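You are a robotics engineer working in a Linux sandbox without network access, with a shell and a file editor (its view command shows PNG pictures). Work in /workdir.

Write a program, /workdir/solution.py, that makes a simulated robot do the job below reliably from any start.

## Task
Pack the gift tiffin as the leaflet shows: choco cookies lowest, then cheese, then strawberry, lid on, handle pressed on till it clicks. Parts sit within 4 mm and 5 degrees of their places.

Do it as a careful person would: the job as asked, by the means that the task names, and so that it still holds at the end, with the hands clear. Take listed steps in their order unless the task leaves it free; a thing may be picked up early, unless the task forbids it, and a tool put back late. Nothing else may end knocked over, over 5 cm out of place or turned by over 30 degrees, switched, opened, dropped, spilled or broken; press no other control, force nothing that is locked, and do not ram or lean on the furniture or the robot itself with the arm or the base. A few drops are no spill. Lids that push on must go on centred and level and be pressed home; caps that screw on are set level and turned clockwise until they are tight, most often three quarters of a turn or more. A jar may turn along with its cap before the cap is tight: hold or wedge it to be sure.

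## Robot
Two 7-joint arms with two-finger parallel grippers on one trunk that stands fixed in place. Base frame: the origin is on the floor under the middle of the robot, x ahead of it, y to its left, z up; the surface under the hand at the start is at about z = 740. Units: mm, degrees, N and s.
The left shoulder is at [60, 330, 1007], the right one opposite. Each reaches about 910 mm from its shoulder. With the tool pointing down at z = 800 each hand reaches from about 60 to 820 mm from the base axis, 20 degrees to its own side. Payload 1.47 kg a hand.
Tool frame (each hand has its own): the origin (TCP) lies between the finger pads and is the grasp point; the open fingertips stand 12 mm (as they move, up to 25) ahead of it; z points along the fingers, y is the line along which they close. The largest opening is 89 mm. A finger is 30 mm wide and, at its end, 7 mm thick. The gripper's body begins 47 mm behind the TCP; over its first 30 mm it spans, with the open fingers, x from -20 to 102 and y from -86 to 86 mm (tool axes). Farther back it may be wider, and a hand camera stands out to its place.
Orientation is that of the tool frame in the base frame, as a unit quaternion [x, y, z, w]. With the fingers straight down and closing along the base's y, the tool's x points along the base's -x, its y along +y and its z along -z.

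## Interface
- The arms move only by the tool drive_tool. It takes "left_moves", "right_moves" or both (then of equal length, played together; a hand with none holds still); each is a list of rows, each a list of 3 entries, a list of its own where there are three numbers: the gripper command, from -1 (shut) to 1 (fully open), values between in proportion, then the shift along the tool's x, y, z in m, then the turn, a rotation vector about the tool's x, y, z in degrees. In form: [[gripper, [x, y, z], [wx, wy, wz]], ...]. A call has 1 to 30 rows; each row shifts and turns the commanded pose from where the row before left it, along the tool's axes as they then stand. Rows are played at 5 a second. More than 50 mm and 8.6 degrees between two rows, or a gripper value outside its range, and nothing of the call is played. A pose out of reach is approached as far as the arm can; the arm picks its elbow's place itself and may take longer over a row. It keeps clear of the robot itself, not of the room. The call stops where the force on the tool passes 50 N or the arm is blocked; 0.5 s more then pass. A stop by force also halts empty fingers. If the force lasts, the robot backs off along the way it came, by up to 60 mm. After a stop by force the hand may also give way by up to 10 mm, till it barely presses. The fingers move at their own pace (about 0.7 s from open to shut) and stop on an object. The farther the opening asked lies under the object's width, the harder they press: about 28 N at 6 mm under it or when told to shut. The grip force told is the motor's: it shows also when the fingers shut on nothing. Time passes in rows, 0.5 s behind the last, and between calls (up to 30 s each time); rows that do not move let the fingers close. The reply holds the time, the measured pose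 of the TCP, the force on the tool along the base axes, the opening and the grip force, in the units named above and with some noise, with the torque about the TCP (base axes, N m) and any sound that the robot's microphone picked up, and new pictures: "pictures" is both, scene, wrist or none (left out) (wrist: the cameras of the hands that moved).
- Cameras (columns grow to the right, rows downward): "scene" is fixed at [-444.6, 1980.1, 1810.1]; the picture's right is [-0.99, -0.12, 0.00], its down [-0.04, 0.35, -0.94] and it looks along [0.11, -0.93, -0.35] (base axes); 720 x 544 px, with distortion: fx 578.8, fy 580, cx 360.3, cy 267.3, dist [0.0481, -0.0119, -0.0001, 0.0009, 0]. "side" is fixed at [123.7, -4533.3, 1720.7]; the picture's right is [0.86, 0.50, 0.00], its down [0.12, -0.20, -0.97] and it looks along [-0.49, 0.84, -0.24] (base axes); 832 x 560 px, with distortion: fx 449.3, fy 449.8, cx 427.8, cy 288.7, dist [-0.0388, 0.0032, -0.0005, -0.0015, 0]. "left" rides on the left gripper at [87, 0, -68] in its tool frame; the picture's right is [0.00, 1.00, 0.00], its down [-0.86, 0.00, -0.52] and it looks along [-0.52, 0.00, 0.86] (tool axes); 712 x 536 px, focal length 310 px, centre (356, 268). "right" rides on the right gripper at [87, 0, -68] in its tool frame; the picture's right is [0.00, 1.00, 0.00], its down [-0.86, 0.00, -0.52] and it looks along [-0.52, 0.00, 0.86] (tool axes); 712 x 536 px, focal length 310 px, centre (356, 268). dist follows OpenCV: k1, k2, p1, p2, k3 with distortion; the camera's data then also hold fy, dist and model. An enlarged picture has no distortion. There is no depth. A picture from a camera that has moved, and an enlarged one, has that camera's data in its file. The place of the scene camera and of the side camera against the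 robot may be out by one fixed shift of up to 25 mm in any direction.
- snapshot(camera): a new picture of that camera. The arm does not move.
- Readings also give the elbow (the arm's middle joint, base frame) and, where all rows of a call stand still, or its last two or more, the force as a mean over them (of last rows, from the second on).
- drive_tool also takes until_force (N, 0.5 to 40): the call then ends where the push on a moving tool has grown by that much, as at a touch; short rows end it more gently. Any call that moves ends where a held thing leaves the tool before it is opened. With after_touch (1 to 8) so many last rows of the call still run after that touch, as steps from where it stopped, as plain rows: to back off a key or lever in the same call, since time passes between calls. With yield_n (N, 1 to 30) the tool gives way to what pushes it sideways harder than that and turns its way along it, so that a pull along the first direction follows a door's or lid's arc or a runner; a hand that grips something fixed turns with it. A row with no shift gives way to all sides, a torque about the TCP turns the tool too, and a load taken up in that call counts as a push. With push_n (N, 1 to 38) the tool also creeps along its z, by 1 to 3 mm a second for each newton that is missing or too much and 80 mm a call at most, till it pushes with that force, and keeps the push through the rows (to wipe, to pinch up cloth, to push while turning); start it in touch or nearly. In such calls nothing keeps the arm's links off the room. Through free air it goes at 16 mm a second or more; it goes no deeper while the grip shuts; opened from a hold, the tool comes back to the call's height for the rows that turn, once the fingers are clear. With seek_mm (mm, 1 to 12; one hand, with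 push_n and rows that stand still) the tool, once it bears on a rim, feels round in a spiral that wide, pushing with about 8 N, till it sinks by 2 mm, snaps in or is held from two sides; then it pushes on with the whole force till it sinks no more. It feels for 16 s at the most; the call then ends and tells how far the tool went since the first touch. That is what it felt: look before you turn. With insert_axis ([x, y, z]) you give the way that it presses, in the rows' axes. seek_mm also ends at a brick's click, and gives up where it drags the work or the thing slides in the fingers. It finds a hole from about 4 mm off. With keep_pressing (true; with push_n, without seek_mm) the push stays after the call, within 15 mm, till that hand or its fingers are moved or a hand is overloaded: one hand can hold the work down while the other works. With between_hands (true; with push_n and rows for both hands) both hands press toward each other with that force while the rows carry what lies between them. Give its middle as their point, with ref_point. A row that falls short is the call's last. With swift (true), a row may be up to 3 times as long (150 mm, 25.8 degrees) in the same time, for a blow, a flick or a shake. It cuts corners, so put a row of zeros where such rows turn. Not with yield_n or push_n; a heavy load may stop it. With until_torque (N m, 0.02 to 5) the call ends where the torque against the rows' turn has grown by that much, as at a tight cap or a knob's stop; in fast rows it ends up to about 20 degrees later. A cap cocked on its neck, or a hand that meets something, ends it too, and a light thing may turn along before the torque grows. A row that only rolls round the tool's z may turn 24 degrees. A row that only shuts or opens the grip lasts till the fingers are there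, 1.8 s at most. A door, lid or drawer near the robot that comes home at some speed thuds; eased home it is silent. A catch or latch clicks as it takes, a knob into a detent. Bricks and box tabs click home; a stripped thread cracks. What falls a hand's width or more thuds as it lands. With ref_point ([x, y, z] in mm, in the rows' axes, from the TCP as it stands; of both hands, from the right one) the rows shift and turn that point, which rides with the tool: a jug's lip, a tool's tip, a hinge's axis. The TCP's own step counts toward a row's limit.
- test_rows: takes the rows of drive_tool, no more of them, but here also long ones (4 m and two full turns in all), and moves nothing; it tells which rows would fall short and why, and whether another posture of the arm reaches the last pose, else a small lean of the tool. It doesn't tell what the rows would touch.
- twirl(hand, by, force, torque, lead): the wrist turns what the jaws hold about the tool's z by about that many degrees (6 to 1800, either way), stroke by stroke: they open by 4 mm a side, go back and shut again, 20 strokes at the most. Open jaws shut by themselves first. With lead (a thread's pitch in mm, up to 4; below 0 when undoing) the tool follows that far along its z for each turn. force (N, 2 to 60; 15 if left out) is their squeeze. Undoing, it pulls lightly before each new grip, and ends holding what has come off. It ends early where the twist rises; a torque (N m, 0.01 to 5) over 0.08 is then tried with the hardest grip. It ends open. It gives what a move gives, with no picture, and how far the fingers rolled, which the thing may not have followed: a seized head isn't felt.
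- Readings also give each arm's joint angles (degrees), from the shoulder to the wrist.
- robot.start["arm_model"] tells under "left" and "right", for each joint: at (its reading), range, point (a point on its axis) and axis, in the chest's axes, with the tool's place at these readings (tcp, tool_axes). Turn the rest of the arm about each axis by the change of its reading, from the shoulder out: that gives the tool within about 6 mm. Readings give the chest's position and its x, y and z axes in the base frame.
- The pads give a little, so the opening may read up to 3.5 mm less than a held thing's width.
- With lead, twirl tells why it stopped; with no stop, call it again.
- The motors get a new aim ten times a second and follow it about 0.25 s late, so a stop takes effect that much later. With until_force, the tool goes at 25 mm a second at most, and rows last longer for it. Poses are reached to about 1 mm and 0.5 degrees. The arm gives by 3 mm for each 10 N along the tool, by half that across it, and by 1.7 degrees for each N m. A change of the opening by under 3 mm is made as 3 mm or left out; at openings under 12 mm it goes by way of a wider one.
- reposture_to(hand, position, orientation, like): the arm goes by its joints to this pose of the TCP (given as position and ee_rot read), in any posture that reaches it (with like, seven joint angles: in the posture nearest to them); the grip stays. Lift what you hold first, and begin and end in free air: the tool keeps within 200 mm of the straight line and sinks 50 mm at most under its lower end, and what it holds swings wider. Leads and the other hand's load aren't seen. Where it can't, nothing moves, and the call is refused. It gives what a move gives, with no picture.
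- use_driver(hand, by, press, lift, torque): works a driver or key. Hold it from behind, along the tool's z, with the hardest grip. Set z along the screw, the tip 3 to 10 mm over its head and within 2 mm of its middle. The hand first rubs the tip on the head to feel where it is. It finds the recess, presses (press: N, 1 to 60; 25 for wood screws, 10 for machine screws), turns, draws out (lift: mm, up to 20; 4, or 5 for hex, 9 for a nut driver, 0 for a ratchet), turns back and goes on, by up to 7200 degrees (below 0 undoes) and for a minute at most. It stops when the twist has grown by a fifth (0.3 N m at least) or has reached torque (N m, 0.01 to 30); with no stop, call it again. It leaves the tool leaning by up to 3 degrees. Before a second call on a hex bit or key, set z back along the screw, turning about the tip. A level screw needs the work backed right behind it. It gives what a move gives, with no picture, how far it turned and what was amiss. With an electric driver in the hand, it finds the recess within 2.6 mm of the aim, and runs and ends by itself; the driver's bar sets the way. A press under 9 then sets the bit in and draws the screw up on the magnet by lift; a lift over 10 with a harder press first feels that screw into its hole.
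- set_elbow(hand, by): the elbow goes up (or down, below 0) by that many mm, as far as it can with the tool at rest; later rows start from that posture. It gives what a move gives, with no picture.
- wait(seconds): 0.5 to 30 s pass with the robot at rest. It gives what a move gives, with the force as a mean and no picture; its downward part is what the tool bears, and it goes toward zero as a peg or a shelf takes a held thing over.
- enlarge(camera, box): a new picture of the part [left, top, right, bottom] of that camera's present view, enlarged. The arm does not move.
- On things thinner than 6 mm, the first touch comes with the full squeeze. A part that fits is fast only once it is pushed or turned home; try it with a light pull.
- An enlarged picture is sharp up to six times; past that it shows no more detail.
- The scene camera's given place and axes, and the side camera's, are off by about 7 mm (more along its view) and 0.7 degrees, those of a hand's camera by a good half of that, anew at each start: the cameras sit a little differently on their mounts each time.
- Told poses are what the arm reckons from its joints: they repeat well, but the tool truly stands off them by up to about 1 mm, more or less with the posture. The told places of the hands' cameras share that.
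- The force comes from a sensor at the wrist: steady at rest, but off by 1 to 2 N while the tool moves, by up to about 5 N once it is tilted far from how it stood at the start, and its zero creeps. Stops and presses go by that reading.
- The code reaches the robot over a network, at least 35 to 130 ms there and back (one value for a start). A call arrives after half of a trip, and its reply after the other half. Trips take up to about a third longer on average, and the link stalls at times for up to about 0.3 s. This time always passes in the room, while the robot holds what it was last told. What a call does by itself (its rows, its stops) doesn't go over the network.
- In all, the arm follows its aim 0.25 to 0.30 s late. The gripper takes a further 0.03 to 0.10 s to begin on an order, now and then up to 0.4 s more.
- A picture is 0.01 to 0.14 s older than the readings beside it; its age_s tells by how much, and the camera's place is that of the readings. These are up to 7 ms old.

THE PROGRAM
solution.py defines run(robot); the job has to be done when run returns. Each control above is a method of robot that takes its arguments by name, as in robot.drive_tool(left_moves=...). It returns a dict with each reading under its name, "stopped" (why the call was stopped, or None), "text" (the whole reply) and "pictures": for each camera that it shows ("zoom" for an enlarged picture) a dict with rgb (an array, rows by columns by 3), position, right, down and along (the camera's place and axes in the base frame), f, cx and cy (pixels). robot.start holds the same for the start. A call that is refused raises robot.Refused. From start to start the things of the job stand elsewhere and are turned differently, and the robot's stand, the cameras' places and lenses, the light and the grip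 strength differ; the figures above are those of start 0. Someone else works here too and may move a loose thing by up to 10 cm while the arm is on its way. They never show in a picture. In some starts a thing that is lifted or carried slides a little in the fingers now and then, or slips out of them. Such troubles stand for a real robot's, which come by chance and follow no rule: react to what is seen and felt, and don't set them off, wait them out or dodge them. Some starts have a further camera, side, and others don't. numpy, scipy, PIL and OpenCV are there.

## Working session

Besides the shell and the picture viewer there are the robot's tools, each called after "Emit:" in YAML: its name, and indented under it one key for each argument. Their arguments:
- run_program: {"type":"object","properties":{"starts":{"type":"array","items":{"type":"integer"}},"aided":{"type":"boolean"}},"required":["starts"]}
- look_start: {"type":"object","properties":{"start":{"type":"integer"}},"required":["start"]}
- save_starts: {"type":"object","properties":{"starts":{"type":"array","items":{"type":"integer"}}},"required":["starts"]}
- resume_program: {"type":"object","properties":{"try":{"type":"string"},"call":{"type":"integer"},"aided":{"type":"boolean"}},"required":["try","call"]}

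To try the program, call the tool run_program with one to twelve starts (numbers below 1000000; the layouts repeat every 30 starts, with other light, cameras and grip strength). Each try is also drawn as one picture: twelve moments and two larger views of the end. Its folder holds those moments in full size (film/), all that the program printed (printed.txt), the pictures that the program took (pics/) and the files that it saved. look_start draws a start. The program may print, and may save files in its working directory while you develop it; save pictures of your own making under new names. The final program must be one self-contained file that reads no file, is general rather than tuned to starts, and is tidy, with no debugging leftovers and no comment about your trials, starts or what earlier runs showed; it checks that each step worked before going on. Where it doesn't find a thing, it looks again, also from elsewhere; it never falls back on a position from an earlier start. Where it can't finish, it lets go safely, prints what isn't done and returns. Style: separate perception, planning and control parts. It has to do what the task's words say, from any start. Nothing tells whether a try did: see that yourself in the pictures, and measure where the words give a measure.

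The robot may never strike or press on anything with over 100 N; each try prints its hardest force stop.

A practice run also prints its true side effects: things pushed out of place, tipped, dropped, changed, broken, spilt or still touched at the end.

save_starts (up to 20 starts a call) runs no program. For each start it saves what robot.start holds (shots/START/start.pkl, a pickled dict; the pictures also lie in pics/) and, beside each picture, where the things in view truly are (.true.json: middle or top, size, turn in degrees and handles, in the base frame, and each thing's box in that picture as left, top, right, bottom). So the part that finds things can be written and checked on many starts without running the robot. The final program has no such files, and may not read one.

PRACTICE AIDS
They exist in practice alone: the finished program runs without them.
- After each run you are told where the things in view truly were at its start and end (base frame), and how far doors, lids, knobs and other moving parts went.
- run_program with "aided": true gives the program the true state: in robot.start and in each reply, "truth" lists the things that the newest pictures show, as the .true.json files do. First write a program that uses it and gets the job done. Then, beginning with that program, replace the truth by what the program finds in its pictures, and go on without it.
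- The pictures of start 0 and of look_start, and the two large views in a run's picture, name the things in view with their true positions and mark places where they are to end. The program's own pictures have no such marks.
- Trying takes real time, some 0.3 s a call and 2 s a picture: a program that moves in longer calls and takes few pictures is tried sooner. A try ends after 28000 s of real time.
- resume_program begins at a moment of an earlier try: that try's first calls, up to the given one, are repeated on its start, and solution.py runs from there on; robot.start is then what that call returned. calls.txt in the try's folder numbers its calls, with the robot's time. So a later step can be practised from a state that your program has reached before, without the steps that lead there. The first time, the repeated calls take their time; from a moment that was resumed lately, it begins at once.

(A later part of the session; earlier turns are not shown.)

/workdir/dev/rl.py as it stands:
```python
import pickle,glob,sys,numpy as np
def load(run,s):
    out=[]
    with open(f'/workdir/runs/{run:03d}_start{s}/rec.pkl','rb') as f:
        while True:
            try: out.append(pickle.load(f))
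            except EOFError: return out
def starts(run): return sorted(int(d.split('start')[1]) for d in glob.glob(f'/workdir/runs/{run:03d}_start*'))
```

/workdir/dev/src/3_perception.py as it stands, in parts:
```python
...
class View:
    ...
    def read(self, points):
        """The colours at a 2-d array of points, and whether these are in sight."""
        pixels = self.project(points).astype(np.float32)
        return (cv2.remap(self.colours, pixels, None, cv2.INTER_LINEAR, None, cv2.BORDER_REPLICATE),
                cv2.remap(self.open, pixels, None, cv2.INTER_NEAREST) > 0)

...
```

```bash
cd /workdir/dev; cat src/6_job.py
```

```text
# ======================================================================================
# The job
# ======================================================================================

STEPS_PER_PART = 45
REPEATS = 6
AIM_SHIFTS = [(0, 0), (0, 0), (2.5, 0), (-2.5, 0), (0, 2.5), (0, -2.5)]    # after so many misses


class Packer:
    def __init__(self, robot):
        self.rig, self.scene = Rig(robot), Scene()
        self.hand = self.part = self.held = None    # who holds what, and its pose in the tool

    # ---- Getting about and looking ----------------------------------------------------

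    def load(self, hand):
        if hand != self.hand:
            return np.zeros((0, 3))
        return transform(self.held, self.part.shape.points)

    def move(self, hand, goal):
        """Takes a hand to a pose in free air; with a load more slowly and with less ado."""
        rig, (step, swing) = self.rig, (30, 100) if hand == self.hand else (45, 50)
        rig.unwind(hand, swing)
        rig.glide({hand: plan_route(hand, rig.aim[hand], goal, self.load(hand), self.scene)}, step)
        rig.unwind(hand, swing)

    def travel(self, hand, goal):
        """Moves a hand after the other one has made way."""
        idle = other_hand(hand)
        if distance(self.rig.aim[idle], PARKED[idle]) > 20:
            self.move(idle, PARKED[idle])
        self.move(hand, goal)

    def hover(self, hand, pose):
        return drawn_in(hand, at_height(pose, travel_height(pose, self.load(hand))))

    def look(self, hand, at=None):
        view = self.rig.look(hand, at)
        if hand == self.hand:
            view.hide(transform(view.tool, self.load(hand)))
        return view

    def look_from_side(self, points):
        """The right hand's view of points at the carrier."""
        rig, carrier = self.rig, self.scene.carrier
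        if distance(rig.aim['right'], watch_post(carrier)) > 20:
            self.move('right', watch_post(carrier))
        view = rig.look('right', np.vstack([points, carrier.points]))
        view.hide_boxes(rig.pose('left'), [*finger_boxes(rig.opening('left')), *BODY_BOXES])
        anchor(view, carrier)
        return view

    def survey(self):
        """Calibrates the hand cameras and finds all things."""
        rig, scene, pictures = self.rig, self.scene, []
        rig.glide({hand: [at_height(pose, max(1080, pose[2, 3]))] for hand, pose in rig.aim.items()})
        for poses in SURVEY:
            rig.glide({hand: [pose] for hand, pose in poses.items()})
            pictures += [(rig.picture(hand), hand) for hand in HANDS]
        mounts, spots = calibrate([rig.view(*shot) for shot in pictures])
        for hand, camera in rig.cameras.items():
            camera.mount = mounts[hand]
            camera.cast = colour_cast([rig.view(*shot) for shot in pictures if shot[1] == hand])
        views = [rig.view(*shot) for shot in pictures]
        scene.leaflet = find_leaflet(spots)
        missing = [thing for thing in scene.on_table if not scene.locate(thing, views, anywhere=True)]
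        for thing in missing:
            if thing is not scene.rest:
                self.hunt(thing)
        scene.table = np.percentile(scene.obstacles()[:, :2], (0, 100), axis=0)

    def hunt(self, thing):
        """Looks for a thing from above its last place, then from all over the table."""
        places = LOOKOUTS if thing.pose is None else [thing.place[:2], *LOOKOUTS]
        for x, y in places:
            hand, views = 'left' if y > -60 else 'right', []
            for side in (-70, 70):
                self.travel(hand, lookout(hand, (x, y + side)))
                views.append(self.look(hand))
            self.scene.refresh(views, but=thing)
            if self.scene.locate(thing, views, anywhere=True):
                return
        raise Trouble(f'the {thing.name} could not be found')

    def look_down(self, hand):
        """Views of the carrier from above both its sides."""
        carrier, views = self.scene.carrier, []
        for goal in viewpoints(hand, self.rig.aim[hand], carrier, self.load(hand)):
            self.travel(hand, goal)
            views.append(self.look(hand, carrier.points))
        return views

    def sight_carrier(self, carrier):
        """Measures the carrier, taking it to be loaded as this one is, and gives the views."""
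        scene = self.scene
        for _ in range(4):
            before, views = carrier.pose, self.look_down(self.hand or 'left')
            seen = scene.measure_carrier(carrier, views)
            if not seen:
                self.hunt(carrier)
            scene.carrier.sure = seen and distance(carrier.pose, before) < 10
            scene.carrier.pose = carrier.pose
            if scene.carrier.sure:
                return views
        raise Trouble('the carrier could not be measured')

    # ---- Taking a part ----------------------------------------------------------------

    def holds(self, hand, shape):
        least, most = grip_for(shape).width
        return least < self.rig.opening(hand) < most

    def check_load(self, further_views=()):
        """Measures how the part sits in the fingers, and gives the view of what lies beyond it."""
        if not self.holds(self.hand, self.part.shape):
            raise Trouble(f'the {self.part.name} left the fingers')
        view = self.rig.look(self.hand)
        fit = measure_held(self.part.shape, [view, *further_views], self.held)
        if fit.score < 0.8:
            raise Trouble(f'the {self.part.name} did not show in the fingers')
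        self.held = fit.pose
        view.hide(transform(view.tool, self.load(self.hand)))
        return view

    def pick(self, part, hand, grasps):
        """Takes a part up, unless it turns out to have been moved, so that plans must change."""
        rig, scene, grip = self.rig, self.scene, grip_for(part.shape)
        grasp = choose_grasp(hand, part, scene, grasps)
        rig.asked[hand] = FULL_OPENING
        self.travel(hand, self.hover(hand, grasp))
        views, before = [self.look(hand)], part.pose
        scene.refresh(views, but=part)
        part.sure = scene.follow(part, views)
        planned, grasp = grasp, choose_grasp(hand, part, scene, grasps)
        if not part.sure or grasp is None or distance(part.pose, before) > 15:
            return
        if distance(grasp, planned) > 15 or np.linalg.norm(turn_of(inverse(grasp) @ planned)) > 5:
            self.travel(hand, self.hover(hand, grasp))
        relation = inverse(part.pose) @ grasp
        rig.asked[hand], part.sure = grip.ready, False
        if rig.feel(hand, grasp @ shift(z=-75), grasp @ shift(z=-45), step=10):
            raise Trouble(f'something was in the way of the {part.name}')
        if not scene.follow(part, [self.look(hand)]) or distance(part.pose @ relation, grasp) > 6:
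            raise Trouble(f'the {part.name} had moved')
        grasp = part.pose @ relation
        if rig.feel(hand, grasp @ shift(z=-35), grasp, force=4, step=3):
            raise Trouble(f'the fingers did not get down around the {part.name}')
        rig.grip(hand, grip.hold)
        if not self.holds(hand, part.shape):
            raise Trouble(f'the fingers missed the {part.name}')
        self.hand, self.part, self.held = hand, part, inverse(relation)
        scene.on_table.remove(part)
        part.pressed = False
        rig.glide({hand: [shift(z=LIFT) @ grasp]}, 12)
        scene.refresh([self.check_load()])

    def note_released(self, tool):
        self.part.pose, self.part.sure = tool @ self.held, False
        self.scene.on_table.append(self.part)
        self.hand = None

    def let_go(self, opening):
        """Opens the fingers and draws them off the part. In a tin they have barely room for it."""
        hand, rig, shape = self.hand, self.rig, self.part.shape
        width, down = rig.opening(hand), rig.aim[hand]
        for more in (0, 0.7, -0.3, 1.4, 2.1):
            rig.grip(hand, opening + more)
            if rig.opening(hand) > width + 1:
                caught = rig.feel(hand, down @ shift(z=-20), force=6)
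                if not caught and opening < width + 5:
                    caught = came_along(shape, rig.look(hand), self.held, down @ self.held)
                if not caught:
                    self.note_released(down)
                    rig.feel(hand, down @ shift(z=-40), force=6)
                    return
                rig.feel(hand, down, step=2)
            rig.grip(hand, grip_for(shape).hold)
        raise Trouble(f'the fingers did not get free of the {self.part.name}')

    def lay_down(self, taker):
        """Sets the held part on a free spot of the table."""
        hand, rig = self.hand, self.rig
        for _ in range(3):
            pose = choose_laydown(hand, self.part, self.held, self.scene, taker)
            if distance(shift(z=LIFT) @ pose, rig.aim[hand]) < 10:
                break
            self.travel(hand, shift(z=LIFT) @ pose)
            self.scene.refresh([self.check_load()])
        if rig.feel(hand, shift(z=LIFT) @ pose, shift(z=8) @ pose, step=10):
            raise Trouble(f'the spot for the {self.part.name} was not free')
        rig.feel(hand, shift(z=-3) @ pose, force=2.5, step=1)
        self.let_go(grip_for(self.part.shape).ready)

    def hand_over(self):
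        """Passes the handle from the right hand to the left, which then holds it upright."""
        rig, grip = self.rig, grip_for(HANDLE)
        rig.asked['left'] = 38
        self.travel('right', plan_handover(self.held)[0])
        standoff = plan_handover(self.held)[1] @ shift(z=-70)
        rig.glide({'left': [shift(y=120) @ standoff, standoff]})
        self.check_load()
        giver, taker = plan_handover(self.held)
        rig.glide({'right': [giver], 'left': [taker @ shift(z=-50)]})
        if rig.feel('left', taker, step=4):
            raise Trouble('the left hand did not get around the handle')
        rig.grip('left', grip.hold)
        if not self.holds('left', HANDLE):
            raise Trouble('the left hand missed the handle')
        self.hand, self.held = 'left', inverse(rig.pose('left')) @ rig.pose('right') @ self.held
        self.held[1, 3] = 0
        rig.grip('right', grip.release)
        rig.glide({'right': [giver @ shift(z=-90)]}, 15)
        rig.glide({'right': [shift(y=-120) @ rig.aim['right'], PARKED['right']]})
        rig.glide({'left': [HANDOVER @ hand_pose((0, 0, 20), 0)]}, 20)

    def fetch(self, part):
        scene = self.scene
        if part.apart_from(scene.carrier) < 95:
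            scene.carrier.sure = False
        elif not scene.carrier.sure:
            self.sight_carrier(scene.carrier)
        part.sure = False
        self.pick(part, *choose_taker(part, scene))

    def bring_further(self):
        if choose_seating(self.hand, self.part, self.held, self.scene) is not None:
            self.seat()
        elif self.part.shape is not HANDLE or abs(self.held[2, 1]) < 0.7:
            self.lay_down('left')
        elif self.hand == 'right' and suits_handover(self.held):
            self.hand_over()
        else:
            self.lay_down('right')

    # ---- Seating a part ---------------------------------------------------------------

    def line_up(self):
        """Brings the held part right above its seat, and gives the hand's pose at the seat."""
        hand, part, rig, scene = self.hand, self.part, self.rig, self.scene
        carrier, is_handle = scene.carrier, part.shape is HANDLE
        for _ in range(6):
            if not carrier.sure:
                self.sight_carrier(carrier)
            pose = choose_seating(hand, part, self.held, scene)
            if pose is None:
                raise Trouble(f'the {part.name} could not be seated as held')
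            above = at_height(pose, TABLE + ROD_TOP + 15 - (self.load(hand) @ pose[2, :3]).min())
            if is_handle:
                above = broadside(above, scene)
            if distance(above, rig.aim[hand]) > 30:
                self.travel(hand, self.hover(hand, above))
            rig.glide({hand: [above]}, 10)
            side_views = [self.look_from_side(transform(above, self.load(hand)))] if is_handle else []
            fit = fit_shape(carrier.shape, [self.check_load(side_views)], carrier.pose)
            carrier.sure = fit.in_sight < 0.15 or (fit.main > 0.4 and distance(fit.pose, carrier.pose) < 4)
            goal = nearest_turned(seatings(part, self.held, scene), pose)
            if carrier.sure and distance(goal, pose) < 4 and tilt_of(inverse(goal) @ pose) < 3:
                return goal
        raise Trouble('the carrier could not be lined up with')

    def lower(self, pose, stages, slack, force=4):
        """Goes down to a seat in stages of (height above it, step); it must be met within slack."""
        hand, rig, trim = self.hand, self.rig, np.zeros(2)
        rig.glide({hand: [at_height(pose, rig.aim[hand][2, 3] - 3)]}, 5)
        self.scene.carrier.sure = False
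        for height, step in stages:
            if rig.feel(hand, shift(*trim, height) @ pose, force=force, step=step):
                break
            trim = np.clip(trim + (pose - rig.pose(hand))[:2, 3], -1.2, 1.2)
        else:
            raise Trouble(f'the {self.part.name} met no seat')
        held = self.held
        if slack < (rig.pose(hand) - pose)[2, 3] < 27:
            if self.part.shape is HANDLE:
                rig.seek(hand)
            else:
                self.check_load()
        gap = (rig.pose(hand) - pose)[2, 3] - (self.held - held)[2, 3]
        if gap > slack:
            self.part.misses += 1
            raise Trouble(f'the {self.part.name} stopped {gap:.0f} mm above the seat')

    def seat_lid(self, pose):
        hand, rig = self.hand, self.rig
        self.lower(pose, [(22, 5), (10, 3), (-6, 1)], LID_PLUG + 2)
        with suppress(Trouble):    # lifting it again might take the tin along
            rig.press(hand, 39)
            self.part.pressed = True
            rig.glide({hand: [at_height(pose, rig.pose(hand)[2, 3] + 1.5)]})    # tips off the dome

    def seat_handle(self, pose):
        rig = self.rig
        rig.clicks = 0
        try:
            self.lower(pose, [(SOCKET_DEPTH + 7, 2), (SOCKET_DEPTH + 2, 2), (-6, 1)], 7, 7)
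            rig.press(self.hand, 18)
            if distance(rig.pose(self.hand), pose) > 7:
                raise Trouble('the handle missed the rods')
        except Trouble:
            if not rig.clicks:
                raise
        self.part.pressed = rig.clicks > 0

    def seat(self):
        part = self.part
        pose = shift(*AIM_SHIFTS[part.misses % len(AIM_SHIFTS)]) @ self.line_up()
        if part.shape is TIN:
            tips = TABLE + ROD_TOP - self.scene.seat_of(part)[2, 3] - EAR_TOP
            self.lower(pose, [(tips + 22, 5), (tips + 12, 3), (tips - 2, 1.5), (8, 5), (-6, 1)], 7)
        elif part.shape is LID:
            self.seat_lid(pose)
        elif part.shape is HANDLE:
            self.seat_handle(pose)
        else:
            self.lower(pose, [(34, 5), (22, 4), (8, 4), (-7, 0.8)], 5)
        self.let_go(grip_for(part.shape).release)

    def touch_top(self, part):
        """Sets the shut fingers of the left hand on the top of a part in the carrier."""
        rig, top = self.rig, choose_touch(part, self.scene)
        rig.asked['left'], part.sure = 0, False
        self.travel('left', at_height(top, TABLE + ROD_TOP + 100))
        if (rig.feel('left', shift(z=8) @ top)
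                or not rig.feel('left', shift(z=-7) @ top, force=2.5, step=0.6)):
            raise Trouble(f'the fingers missed the top of the {part.name}')

    def push_home(self, part):
        """Pushes on the lid or the handle from above, harder than a grip on it could."""
        rig = self.rig
        self.touch_top(part)
        rig.press('left', 43)
        rig.glide({'left': [shift(z=30) @ rig.aim['left']]}, 5)
        part.pressed = part.shape is LID or rig.clicks > 0
        if not part.pressed:
            raise Trouble('the handle did not click')

    def nudge(self, part):
        """Drags cookies to the middle of their tin with a light touch."""
        rig, way = self.rig, (self.scene.seat_of(part) - part.pose)[:2, 3]
        self.touch_top(part)
        touch = rig.aim['left']
        rig.glide({'left': [shift(z=-2) @ touch, shift(*way, -2) @ touch, shift(*way, 3) @ touch]}, 1)
        rig.glide({'left': [self.hover('left', rig.aim['left'])]}, 10)

    # ---- Checking and carrying on -----------------------------------------------------

    def find(self, part):
        """Sees where a part has got to: first at its seat if it was near it, then elsewhere."""
        scene = self.scene
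        if part.apart_from(scene.carrier) < 30:
            if part.shape is HANDLE:    # in its seat it hides the rods
                part.sure = scene.locate_in_seat(part, self.look_down('left'))
            if not part.sure:
                part.sure = scene.locate_in_seat(part, self.sight_carrier(scene.carrier_with(part)))
        if not part.sure:
            self.hunt(part)
            part.sure = True

    def recover(self, part):
        """Draws the hands up out of the work after a mishap."""
        rig, release = self.rig, grip_for(part.shape).release
        rig.act('wait', seconds=0.5)
        if self.hand and not self.holds(self.hand, part.shape):
            self.note_released(rig.pose(self.hand))
        for hand in HANDS:
            if hand != self.hand and rig.asked[hand] < release:
                rig.grip(hand, release)
            clear = self.hover(hand, rig.aim[hand])
            if clear[2, 3] > rig.aim[hand][2, 3] + 5:
                rig.glide({hand: [clear]}, 10)

    def advance(self, part):
        """Takes the next step with a part; tells whether it was seen to be home."""
        scene = self.scene
        if self.hand:
            self.bring_further()
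        elif not part.sure:
            self.find(part)
        elif part.shape in (LID, HANDLE) and not part.pressed and is_near_seat(part, scene, 8):
            self.push_home(part)
        elif is_home(part, scene):
            scene.note_packed(part)
        elif part in scene.cookies and is_near_seat(part, scene, 20):
            self.nudge(part)
        else:
            self.fetch(part)
        return part not in scene.on_table and not self.hand

    def install(self, part):
        """Works on a part, step by step, till it is seen in its seat."""
        mishaps, upset = [], False
        for _ in range(STEPS_PER_PART):
            try:
                if upset:
                    self.recover(part)
                    upset = False
                if self.advance(part):
                    return
            except Trouble as trouble:
                upset = True
                mishaps.append(str(trouble))
                if mishaps.count(str(trouble)) > REPEATS:
                    raise
        raise Trouble(f'the {part.name} could not be put in place')

    def stand_clear(self):
        """Sets down what is still held and takes both hands out of the way."""
        if self.part:
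            with suppress(Trouble):
                self.recover(self.part)
        for _ in range(REPEATS):
            with suppress(Trouble):
                if self.hand:
                    self.lay_down(self.hand)
        for hand in ('right', 'left'):
            with suppress(Trouble):
                self.move(hand, PARKED[hand])

    def pack(self):
        scene, packed = self.scene, 0
        try:
            self.survey()
            scene.tins.sort(key=scene.carrier.apart_from)    # so that none is carried over another
            for part in scene.packing_order():
                self.install(part)
                packed += 1
            print('The tiffin is packed and its handle has clicked.')
        except Trouble as trouble:
            left_over = ', '.join(part.name for part in scene.packing_order()[packed:])
            print(f'Not packed: {left_over}. Stopped as {trouble}.')
        self.stand_clear()


def run(robot):
    Packer(robot).pack()
```

```bash
cd /workdir/dev; cat rec.py; cat replay.py; cat ed.py; cat ev.py
```

```text
# ---- practice recorder (development builds only) ----
import pickle as _pickle, time as _time, traceback as _tb, sys as _sys
np.set_printoptions(suppress=True, precision=1, linewidth=200)
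_log = open('log.txt', 'w', buffering=1)
def _p(*a): print(*a, file=_log)
class _Rec:
    n = 0; truth = None; rig = None
    def __init__(s, r):
        s.r, s.start, s.Refused = r, r.start, r.Refused
        s.f = open('rec.pkl', 'wb'); _pickle.dump(('start', {}, r.start), s.f)
    def __getattr__(s, name):
        def call(**k):
            _Rec.n += 1
            try: rep = getattr(s.r, name)(**k)
            except s.Refused as e:
                _pickle.dump((name, k, 'REFUSED ' + str(e)), s.f); _p('!', _Rec.n, name, 'REFUSED', e); raise
            _pickle.dump((name, k, rep), s.f); s.f.flush()
            if rep.get('truth'): _Rec.truth = rep['truth'] + [t for t in _Rec.truth or [] if t['name'] not in [u['name'] for u in rep['truth']]]
            if 'left_position' in rep:
                heard = [l for l in rep['text'].splitlines() if l.startswith('heard')]
                st = rep['stopped'] or ''; st = 'TOUCH' if 'as was asked' in st else 'LEFT-TOOL' if 'left the tool' in st else st[:120]
                for h in HANDS:
                    if h + '_moves' in k or k.get('hand') == h or (name == 'wait' and h == 'left'):
                        e = inverse(_Rec.rig.aim[h]) @ make_pose(rep[h + '_position'], Rotation.from_quat(rep[h + '_ee_rot']).as_rotvec(degrees=True))
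                        _p('!' if heard or st not in ('', 'TOUCH') else '+' if st or name != 'drive_tool' else '.', '%d t%.0f %s %s n%d' % (_Rec.n, rep['time'], name[:5], h[0], len(k.get(h + '_moves', []))), np.array(rep[h + '_position']), 'e', rep[h + '_position'] - _Rec.rig.aim[h][:3, 3], '%.1f' % np.linalg.norm(turn_of(e)), 'F', np.array(rep[h + '_wrist_force']), 'w', rep[h + '_grip_width'], rep[h + '_gripper_force'], st, *heard, '| q', np.round(rep[h + '_joint angles']).astype(int), 'el', round(rep[h + '_elbow'][2]))
            return rep
        return call
_ri = Rig.__init__
def _init(self, r): _ri(self, r); _Rec.rig = self
Rig.__init__ = _init
_N = {FRAME: 'frame', TIN: 'enamel tin', LIDDED_STACK: 'frame', **dict.fromkeys(STACKS, 'frame'), LID: 'lid', HANDLE: 'carrying', REST: 'rest', **{v: k for k, v in COOKIES.items()}}
def _terr(S, pose):
    ts = [t for t in _Rec.truth or [] if _N.get(S, '?') in t['name']]
    if not ts: return ''
    c = transform(pose, np.array([0, 0, {HANDLE: -24.5, FRAME: 80.5, TIN: 22.5, LIDDED_STACK: 80.5, **dict.fromkeys(STACKS, 80.5), LID: 16.5}.get(S, 14)]))
    t = min(ts, key=lambda t: np.linalg.norm(c - t['centre']))
    dy = (heading(pose[:3, 0]) - t['yaw'] + 90) % 180 - 90 if S in (TIN, LIDDED_STACK, *STACKS, FRAME, HANDLE, REST) else 0
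    return 'ERR %s yaw %.1f tilt %.1f/%d' % (c - t['centre'], dy, tilt_of(pose), t['tilt'])
def _draw(view, shape, pose, name):
    im = view.rgb.copy()
    p, a, o, t, seen, g = trace_edges(view, placed(pose, shape.outline), 1.2)
    for u, tt, ss in zip(view.project(p), t, seen & ~shape.hidden_from(transform(inverse(pose), view.eye))):
        if ss: cv2.circle(im, tuple((u * 16).astype(int)), 18, (255, 0, 0) if tt > 0.5 else (0, 0, 255), -1, cv2.LINE_AA, 4)
    cv2.imwrite(f'o{_Rec.n:03d}_{name}.jpg', im[..., ::-1])
_fs = lambda f: '%.2f %.2f vis %.2f hue %.2f' % (f.main, f.details, f.in_sight, f.hue_error)
_fit = fit_shape
def fit_shape(shape, views, guess, *a, **k):
    f = _fit(shape, views, guess, *a, **k); who = _sys._getframe(1).f_code.co_name
    if who not in ('best_fit', '<genexpr>', '<listcomp>', 'fit_level', 'refresh', 'trim_mount', 'measure_held', 'fit_rods') and _sys._getframe(2).f_code.co_name != '<genexpr>':
        _p('+', _Rec.n, 'fit', who, _N.get(shape, len(views)), _fs(f), 'moved', (f.pose - guess)[:3, 3], _terr(FRAME if who == 'measure_rods' else shape, f.pose)); _draw(views[0], shape, f.pose, who)
    return f
_mr = measure_rods
def measure_rods(carrier, views):
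    f = _mr(carrier, views)
    _p('+' if f.main > 0.75 else '!', _Rec.n, 'fit measure_rods', len(views), _fs(f), 'moved', (f.pose - carrier.pose)[:3, 3], _terr(FRAME, f.pose))
    for i, v in enumerate(views): _draw(v, carrier.shape, f.pose, 'rods%d' % i)
    return f
_bf = best_fit
def best_fit(shape, views, guesses, *a, **k):
    f = _bf(shape, views, guesses, *a, **k); who = _sys._getframe(1).f_code.co_name
    if who not in ('measure_held', 'fit_level', 'fit_lying', 'fit_leaning'):
        _p('+', _Rec.n, 'best', who, _N.get(shape), _fs(f), 'moved', (f.pose - guesses[0])[:3, 3], 'tilt %.1f' % tilt_of(f.pose), _terr(shape, f.pose)); _draw(views[0], shape, f.pose, who)
    return f
_mh = measure_held
def measure_held(shape, views, expected, *a, **k):
    f = _mh(shape, views, expected, *a, **k); dl = shift(z=-14) @ f.pose @ inverse(expected) @ shift(z=14); P = views[0].tool @ f.pose
    _p('!' if np.abs(dl[:3, 3]).max() > 2.5 or np.abs(turn_of(dl)).max() > 3.5 or f.score < 1.2 else '+', _Rec.n, 'held', _N[shape], _fs(f), 'slid', dl[:3, 3], turn_of(dl), _terr(shape, P))
    for i, v in enumerate(views): _draw(v, shape, P, 'held%d' % i)
    return f
_ca = came_along
def came_along(shape, view, held, left_at):
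    r = _ca(shape, view, held, left_at)
    _p('!' if r else '+', _Rec.n, 'came_along', r, *[_fs(_fit(shape, [view], pose, (1, 1, 1, 0, 0, 0), reach=2)) for pose in (view.tool @ held, left_at)]); return r
_loc = Scene.locate
def _locate(self, thing, views, *a, **k):
    b = thing.pose; r = _loc(self, thing, views, *a, **k)
    _p('!' if (b is not None or not r) and (r or _sys._getframe(1).f_code.co_name not in ('hunt', 'refresh')) else '.', _Rec.n, 'locate', thing.name, r, _sys._getframe(1).f_code.co_name, *([thing.place, 'moved %.0f' % distance(b, thing.pose) if b is not None else '', _terr(thing.shape, thing.pose)] if r else []))
    if b is not None: _draw(views[0], thing.shape, thing.pose, 'locate')
    return r
Scene.locate = _locate
def _wrap(n):
    f = getattr(Packer, n)
    def g(self, *a, **k):
        _p('>' if n in ('pick', 'seat', 'hand_over', 'recover') else '!', _Rec.n, n, *[x.name if isinstance(x, Thing) else x for x in a if isinstance(x, (str, Thing, bool))])
        return f(self, *a, **k)
    setattr(Packer, n, g)
for _n in ('pick', 'hunt', 'lay_down', 'hand_over', 'seat', 'recover', 'nudge', 'set_upright', 'push_home'):
    if hasattr(Packer, _n): _wrap(_n)
def _ti(self, *a): _p('!', _Rec.n, 'TROUBLE', *a); Exception.__init__(self, *a)
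Trouble.__init__ = _ti
_run = run
def run(robot):
    t = _time.process_time()
    try: _run(_Rec(robot))
    except Exception: _p('!', _tb.format_exc()); print(_tb.format_exc().splitlines()[-1][-90:])
    _pickle.dump({h: inverse(CAMERA_IN_TOOL) @ m.mount for h, m in _Rec.rig.cameras.items()}, open('mounts.pkl', 'wb'))
    print('cpu', round(_time.process_time() - t))
"""replay.py RUN SRC: replays recorded runs through a source version and dumps the inputs of measure_held / measure_rods."""
import sys, glob, pickle, os
os.environ['OMP_NUM_THREADS']='1'; os.environ['OPENBLAS_NUM_THREADS']='1'
RUN, SRC = int(sys.argv[1]), sys.argv[2]
exec(''.join(open(f).read() for f in sorted(glob.glob(f'/workdir/dev/{SRC}/[0-9]_*.py'))))
from rl import load, starts
NAMES={TIN:'TIN',LID:'LID',HANDLE:'HANDLE',FRAME:'FRAME',LIDDED_STACK:'LIDDED_STACK',**{s:f'STACKS[{i}]' for i,s in enumerate(STACKS)},**{v:f'COOKIES["{k}"]' for k,v in COOKIES.items()}}
class Fake:
    class Refused(Exception): pass
    def __init__(s,R): s.R,s.n,s.start,s.truth=R,0,R[0][2],R[0][2].get('truth')
    def __getattr__(s,name):
        def call(**k):
            s.n+=1; n,a,r=s.R[s.n]; assert n==name,(s.n,n,name)
            if isinstance(r,str): raise s.Refused(r)
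            if r.get('truth'): s.truth=r['truth']+[t for t in s.truth if t['name'] not in [u['name'] for u in r['truth']]]
            return r
        return call
_mh,_mr=measure_held,measure_rods
def pack(v): 
    d=dict(v.__dict__); d['colours']=d['colours'].astype(np.float16); return d
def measure_held(shape,views,expected):
    f=_mh(shape,views,expected); OUT.append(('held',F.n,NAMES[shape],[pack(v) for v in views],expected,f.pose,f.score,F.truth)); 
    for d in OUT[-1][3]: d['open']=d['open'].copy()
    return f
def measure_rods(shape,views,pose):
    f=_mr(shape,views,pose); who=sys._getframe(1).f_code.co_name
    if who!='<genexpr>': OUT.append(('rods',F.n,NAMES[shape],[pack(v) for v in views],pose,f.pose,f.score,F.truth))
    return f
def one(s):
    global F,OUT
    cv2.setNumThreads(1)
    F,OUT=Fake(load(RUN,s)),[]
    try: run(F)
    except (AssertionError,IndexError) as e: print(s,'diverged',e)
    os.makedirs('/tmp/cases',exist_ok=True)
    pickle.dump(OUT,open(f'/tmp/cases/{RUN}_{s}.pkl','wb')); return s,len(OUT)
from multiprocessing import Pool
with Pool(4) as p: print(p.map(one,starts(RUN),1))
def sub(f,a,b):
    f='/workdir/dev/'+({'1':'src/1_geometry.py','2':'src/2_shapes.py','3':'src/3_perception.py','4':'src/4_planning.py','5':'src/5_control.py','6':'src/6_job.py'}.get(f,f))
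    s=open(f).read(); assert s.count(a)==1,(f,a,s.count(a)); open(f,'w').write(s.replace(a,b))
def between(f,a,b,new):
    f='/workdir/dev/'+({'1':'src/1_geometry.py','2':'src/2_shapes.py','3':'src/3_perception.py','4':'src/4_planning.py','5':'src/5_control.py','6':'src/6_job.py'}.get(f,f))
    s=open(f).read(); assert s.count(a)==1,(f,a,s.count(a)); i=s.index(a); j=s.index(b,i+1) if b else len(s); open(f,'w').write(s[:i]+new+s[j:])
"""Judges the end state of aided runs from the last recorded truth."""
from rl import *
import re
np.set_printoptions(precision=1)
for run in map(int,sys.argv[1:]):
  for s in starts(run):
    d=f'/workdir/runs/{run:03d}_start{s}'; L=open(d+'/log.txt').read()
    tr=re.findall(r'! (\d+) TROUBLE (.*)',L); t=re.findall(r' t(\d+) ',L)[-1]
    print(run,s,t+'s',open(d+'/printed.txt').read().replace('\n',' ').replace('The tiffin is packed and its handle has clicked.','OK'),'|',*[n+':'+('SLIP' if 'left the tool' in m else m[:45])+';' for n,m in tr],*re.findall(r'! \d+ (push_home \w+|nudge|lay_down)',L))
```

```bash
cd /workdir/dev; cp -r src src_v6; awk 'length>100{print FILENAME":"FNR": "length}' src/*.py | tr '\n' ' '; echo; python - <<'E'
import ast,re,collections,glob
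s=''.join(open(f).read() for f in sorted(glob.glob('src/[0-9]_*.py')))
t=ast.parse(s)
used=collections.Counter([n.id for n in ast.walk(t) if isinstance(n,ast.Name) and isinstance(n.ctx,ast.Load)]+[n.attr for n in ast.walk(t) if isinstance(n,ast.Attribute) and isinstance(n.ctx,ast.Load)])
defs=[n.name for n in ast.walk(t) if isinstance(n,(ast.FunctionDef,ast.ClassDef))]+[n.id for n in ast.walk(t) if isinstance(n,ast.Name) and isinstance(n.ctx,ast.Store)]+[n.attr for n in ast.walk(t) if isinstance(n,ast.Attribute) and isinstance(n.ctx,ast.Store)]+[(a.asname or a.name) for n in ast.walk(t) if isinstance(n,(ast.Import,ast.ImportFrom)) for a in n.names]
print('unused',sorted({d for d in defs if not used[d]}))
for f in ast.walk(t):
    if isinstance(f,ast.FunctionDef):
        ld={n.id for n in ast.walk(f) if isinstance(n,ast.Name) and isinstance(n.ctx,ast.Load)}
        st={n.id for n in ast.walk(f) if isinstance(n,ast.Name) and isinstance(n.ctx,ast.Store)}|{a.arg for a in f.args.args}
        if st-ld-{'_','self'}: print(f.name,st-ld)
        if f.end_lineno-f.lineno>26: print('long',f.name,f.end_lineno-f.lineno)
E
head -c 1500 /workdir/runs/028_start116/calls.txt; ls /workdir/runs/028_start116 | grep -v '^o[0-9]'; cat rl.py; df -h /workdir | tail -1
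```

```text
src/2_shapes.py:130: 101 src/2_shapes.py:132: 101 src/3_perception.py:159: 102 src/3_perception.py:214: 102 src/3_perception.py:233: 105 src/3_perception.py:234: 103 src/3_perception.py:279: 101 src/3_perception.py:282: 101 src/3_perception.py:301: 101 src/3_perception.py:320: 103 src/3_perception.py:459: 105 src/3_perception.py:465: 101 src/3_perception.py:487: 105 src/3_perception.py:525: 102 src/4_planning.py:75: 104 src/4_planning.py:77: 104 src/4_planning.py:79: 102 src/4_planning.py:270: 101 src/4_planning.py:358: 106 src/6_job.py:58: 101 src/6_job.py:68: 102 src/6_job.py:255: 102 src/6_job.py:257: 107 src/6_job.py:344: 102 
unused ['_', '__init__', '__post_init__', 'run']
long adjust_mounts 28
long fit_shape 28
long pick 30
1 1.5 s drive_tool
2 4.8 s drive_tool
3 4.9 s snapshot
4 5.0 s snapshot
5 8.8 s drive_tool
6 8.9 s snapshot
7 9.0 s snapshot
8 12.6 s drive_tool
9 12.7 s snapshot
10 12.9 s snapshot
11 16.4 s drive_tool
12 16.5 s snapshot
13 16.7 s snapshot
14 18.8 s drive_tool
15 18.9 s snapshot
16 19.1 s snapshot
17 40.9 s drive_tool
18 42.0 s drive_tool
19 45.7 s reposture_to
20 47.0 s drive_tool
21 48.7 s drive_tool
22 48.8 s enlarge
23 54.0 s drive_tool
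24 54.1 s enlarge
25 57.7 s drive_tool
26 57.9 s snapshot
27 65.3 s drive_tool
28 65.4 s snapshot
29 69.7 s drive_tool
30 71.7 s drive_tool
31 73.9 s drive_tool
32 74.1 s snapshot
33 78.2 s drive_tool
34 79.5 s drive_tool
35 79.6 s snapshot
36 81.3 s drive_tool
37 83.8 s drive_tool
38 85.7 s drive_tool
39 88.8 s drive_tool
40 94.3 s drive_tool
41 96.8 s drive_tool
42 98.5 s drive_tool
43 100.5 s drive_tool
44 102.5 s drive_tool
45 105.3 s drive_tool
46 105.5 s enlarge
47 110.6 s drive_tool
48 110.8 s enlarge
49 115.3 s drive_tool
50 115.5 s snapshot
51 123.6 s drive_tool
52 123.7 s snapshot
53 128.0 s drive_tool
54 129.7 s drive_tool
55 132.0 s drive_tool
56 132.2 s snapshot
57 137.3 s drive_tool
58 138.6 s drive_tool
59 138.7 s snapshot
60 140.3 s drive_tool
61 146.6 s drive_tool
62 148.5 s drive_tool
63 150.4 s drive_tool
64 153.6 s drive_tool
65 155.1 s drive_tool
66 157.2 s drive_tool
67 157.3 s snapshot
68 159.2 s drive_tool
69 161.5 s drive_tool
70 161.7 s enlarge
71 166.8 s drive_tool
72 166.9 s enlarge
73 171.1 s drive_tool
74 171calls.txt
film
film.png
log.txt
mounts.pkl
pics
printed.txt
rec.pkl
solution.py
import pickle,glob,sys,numpy as np
def load(run,s):
    out=[]
    with open(f'/workdir/runs/{run:03d}_start{s}/rec.pkl','rb') as f:
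        while True:
            try: out.append(pickle.load(f))
            except EOFError: return out
def starts(run): return sorted(int(d.split('start')[1]) for d in glob.glob(f'/workdir/runs/{run:03d}_start*'))
/dev/vda        252G   19G   63G  24% /
```

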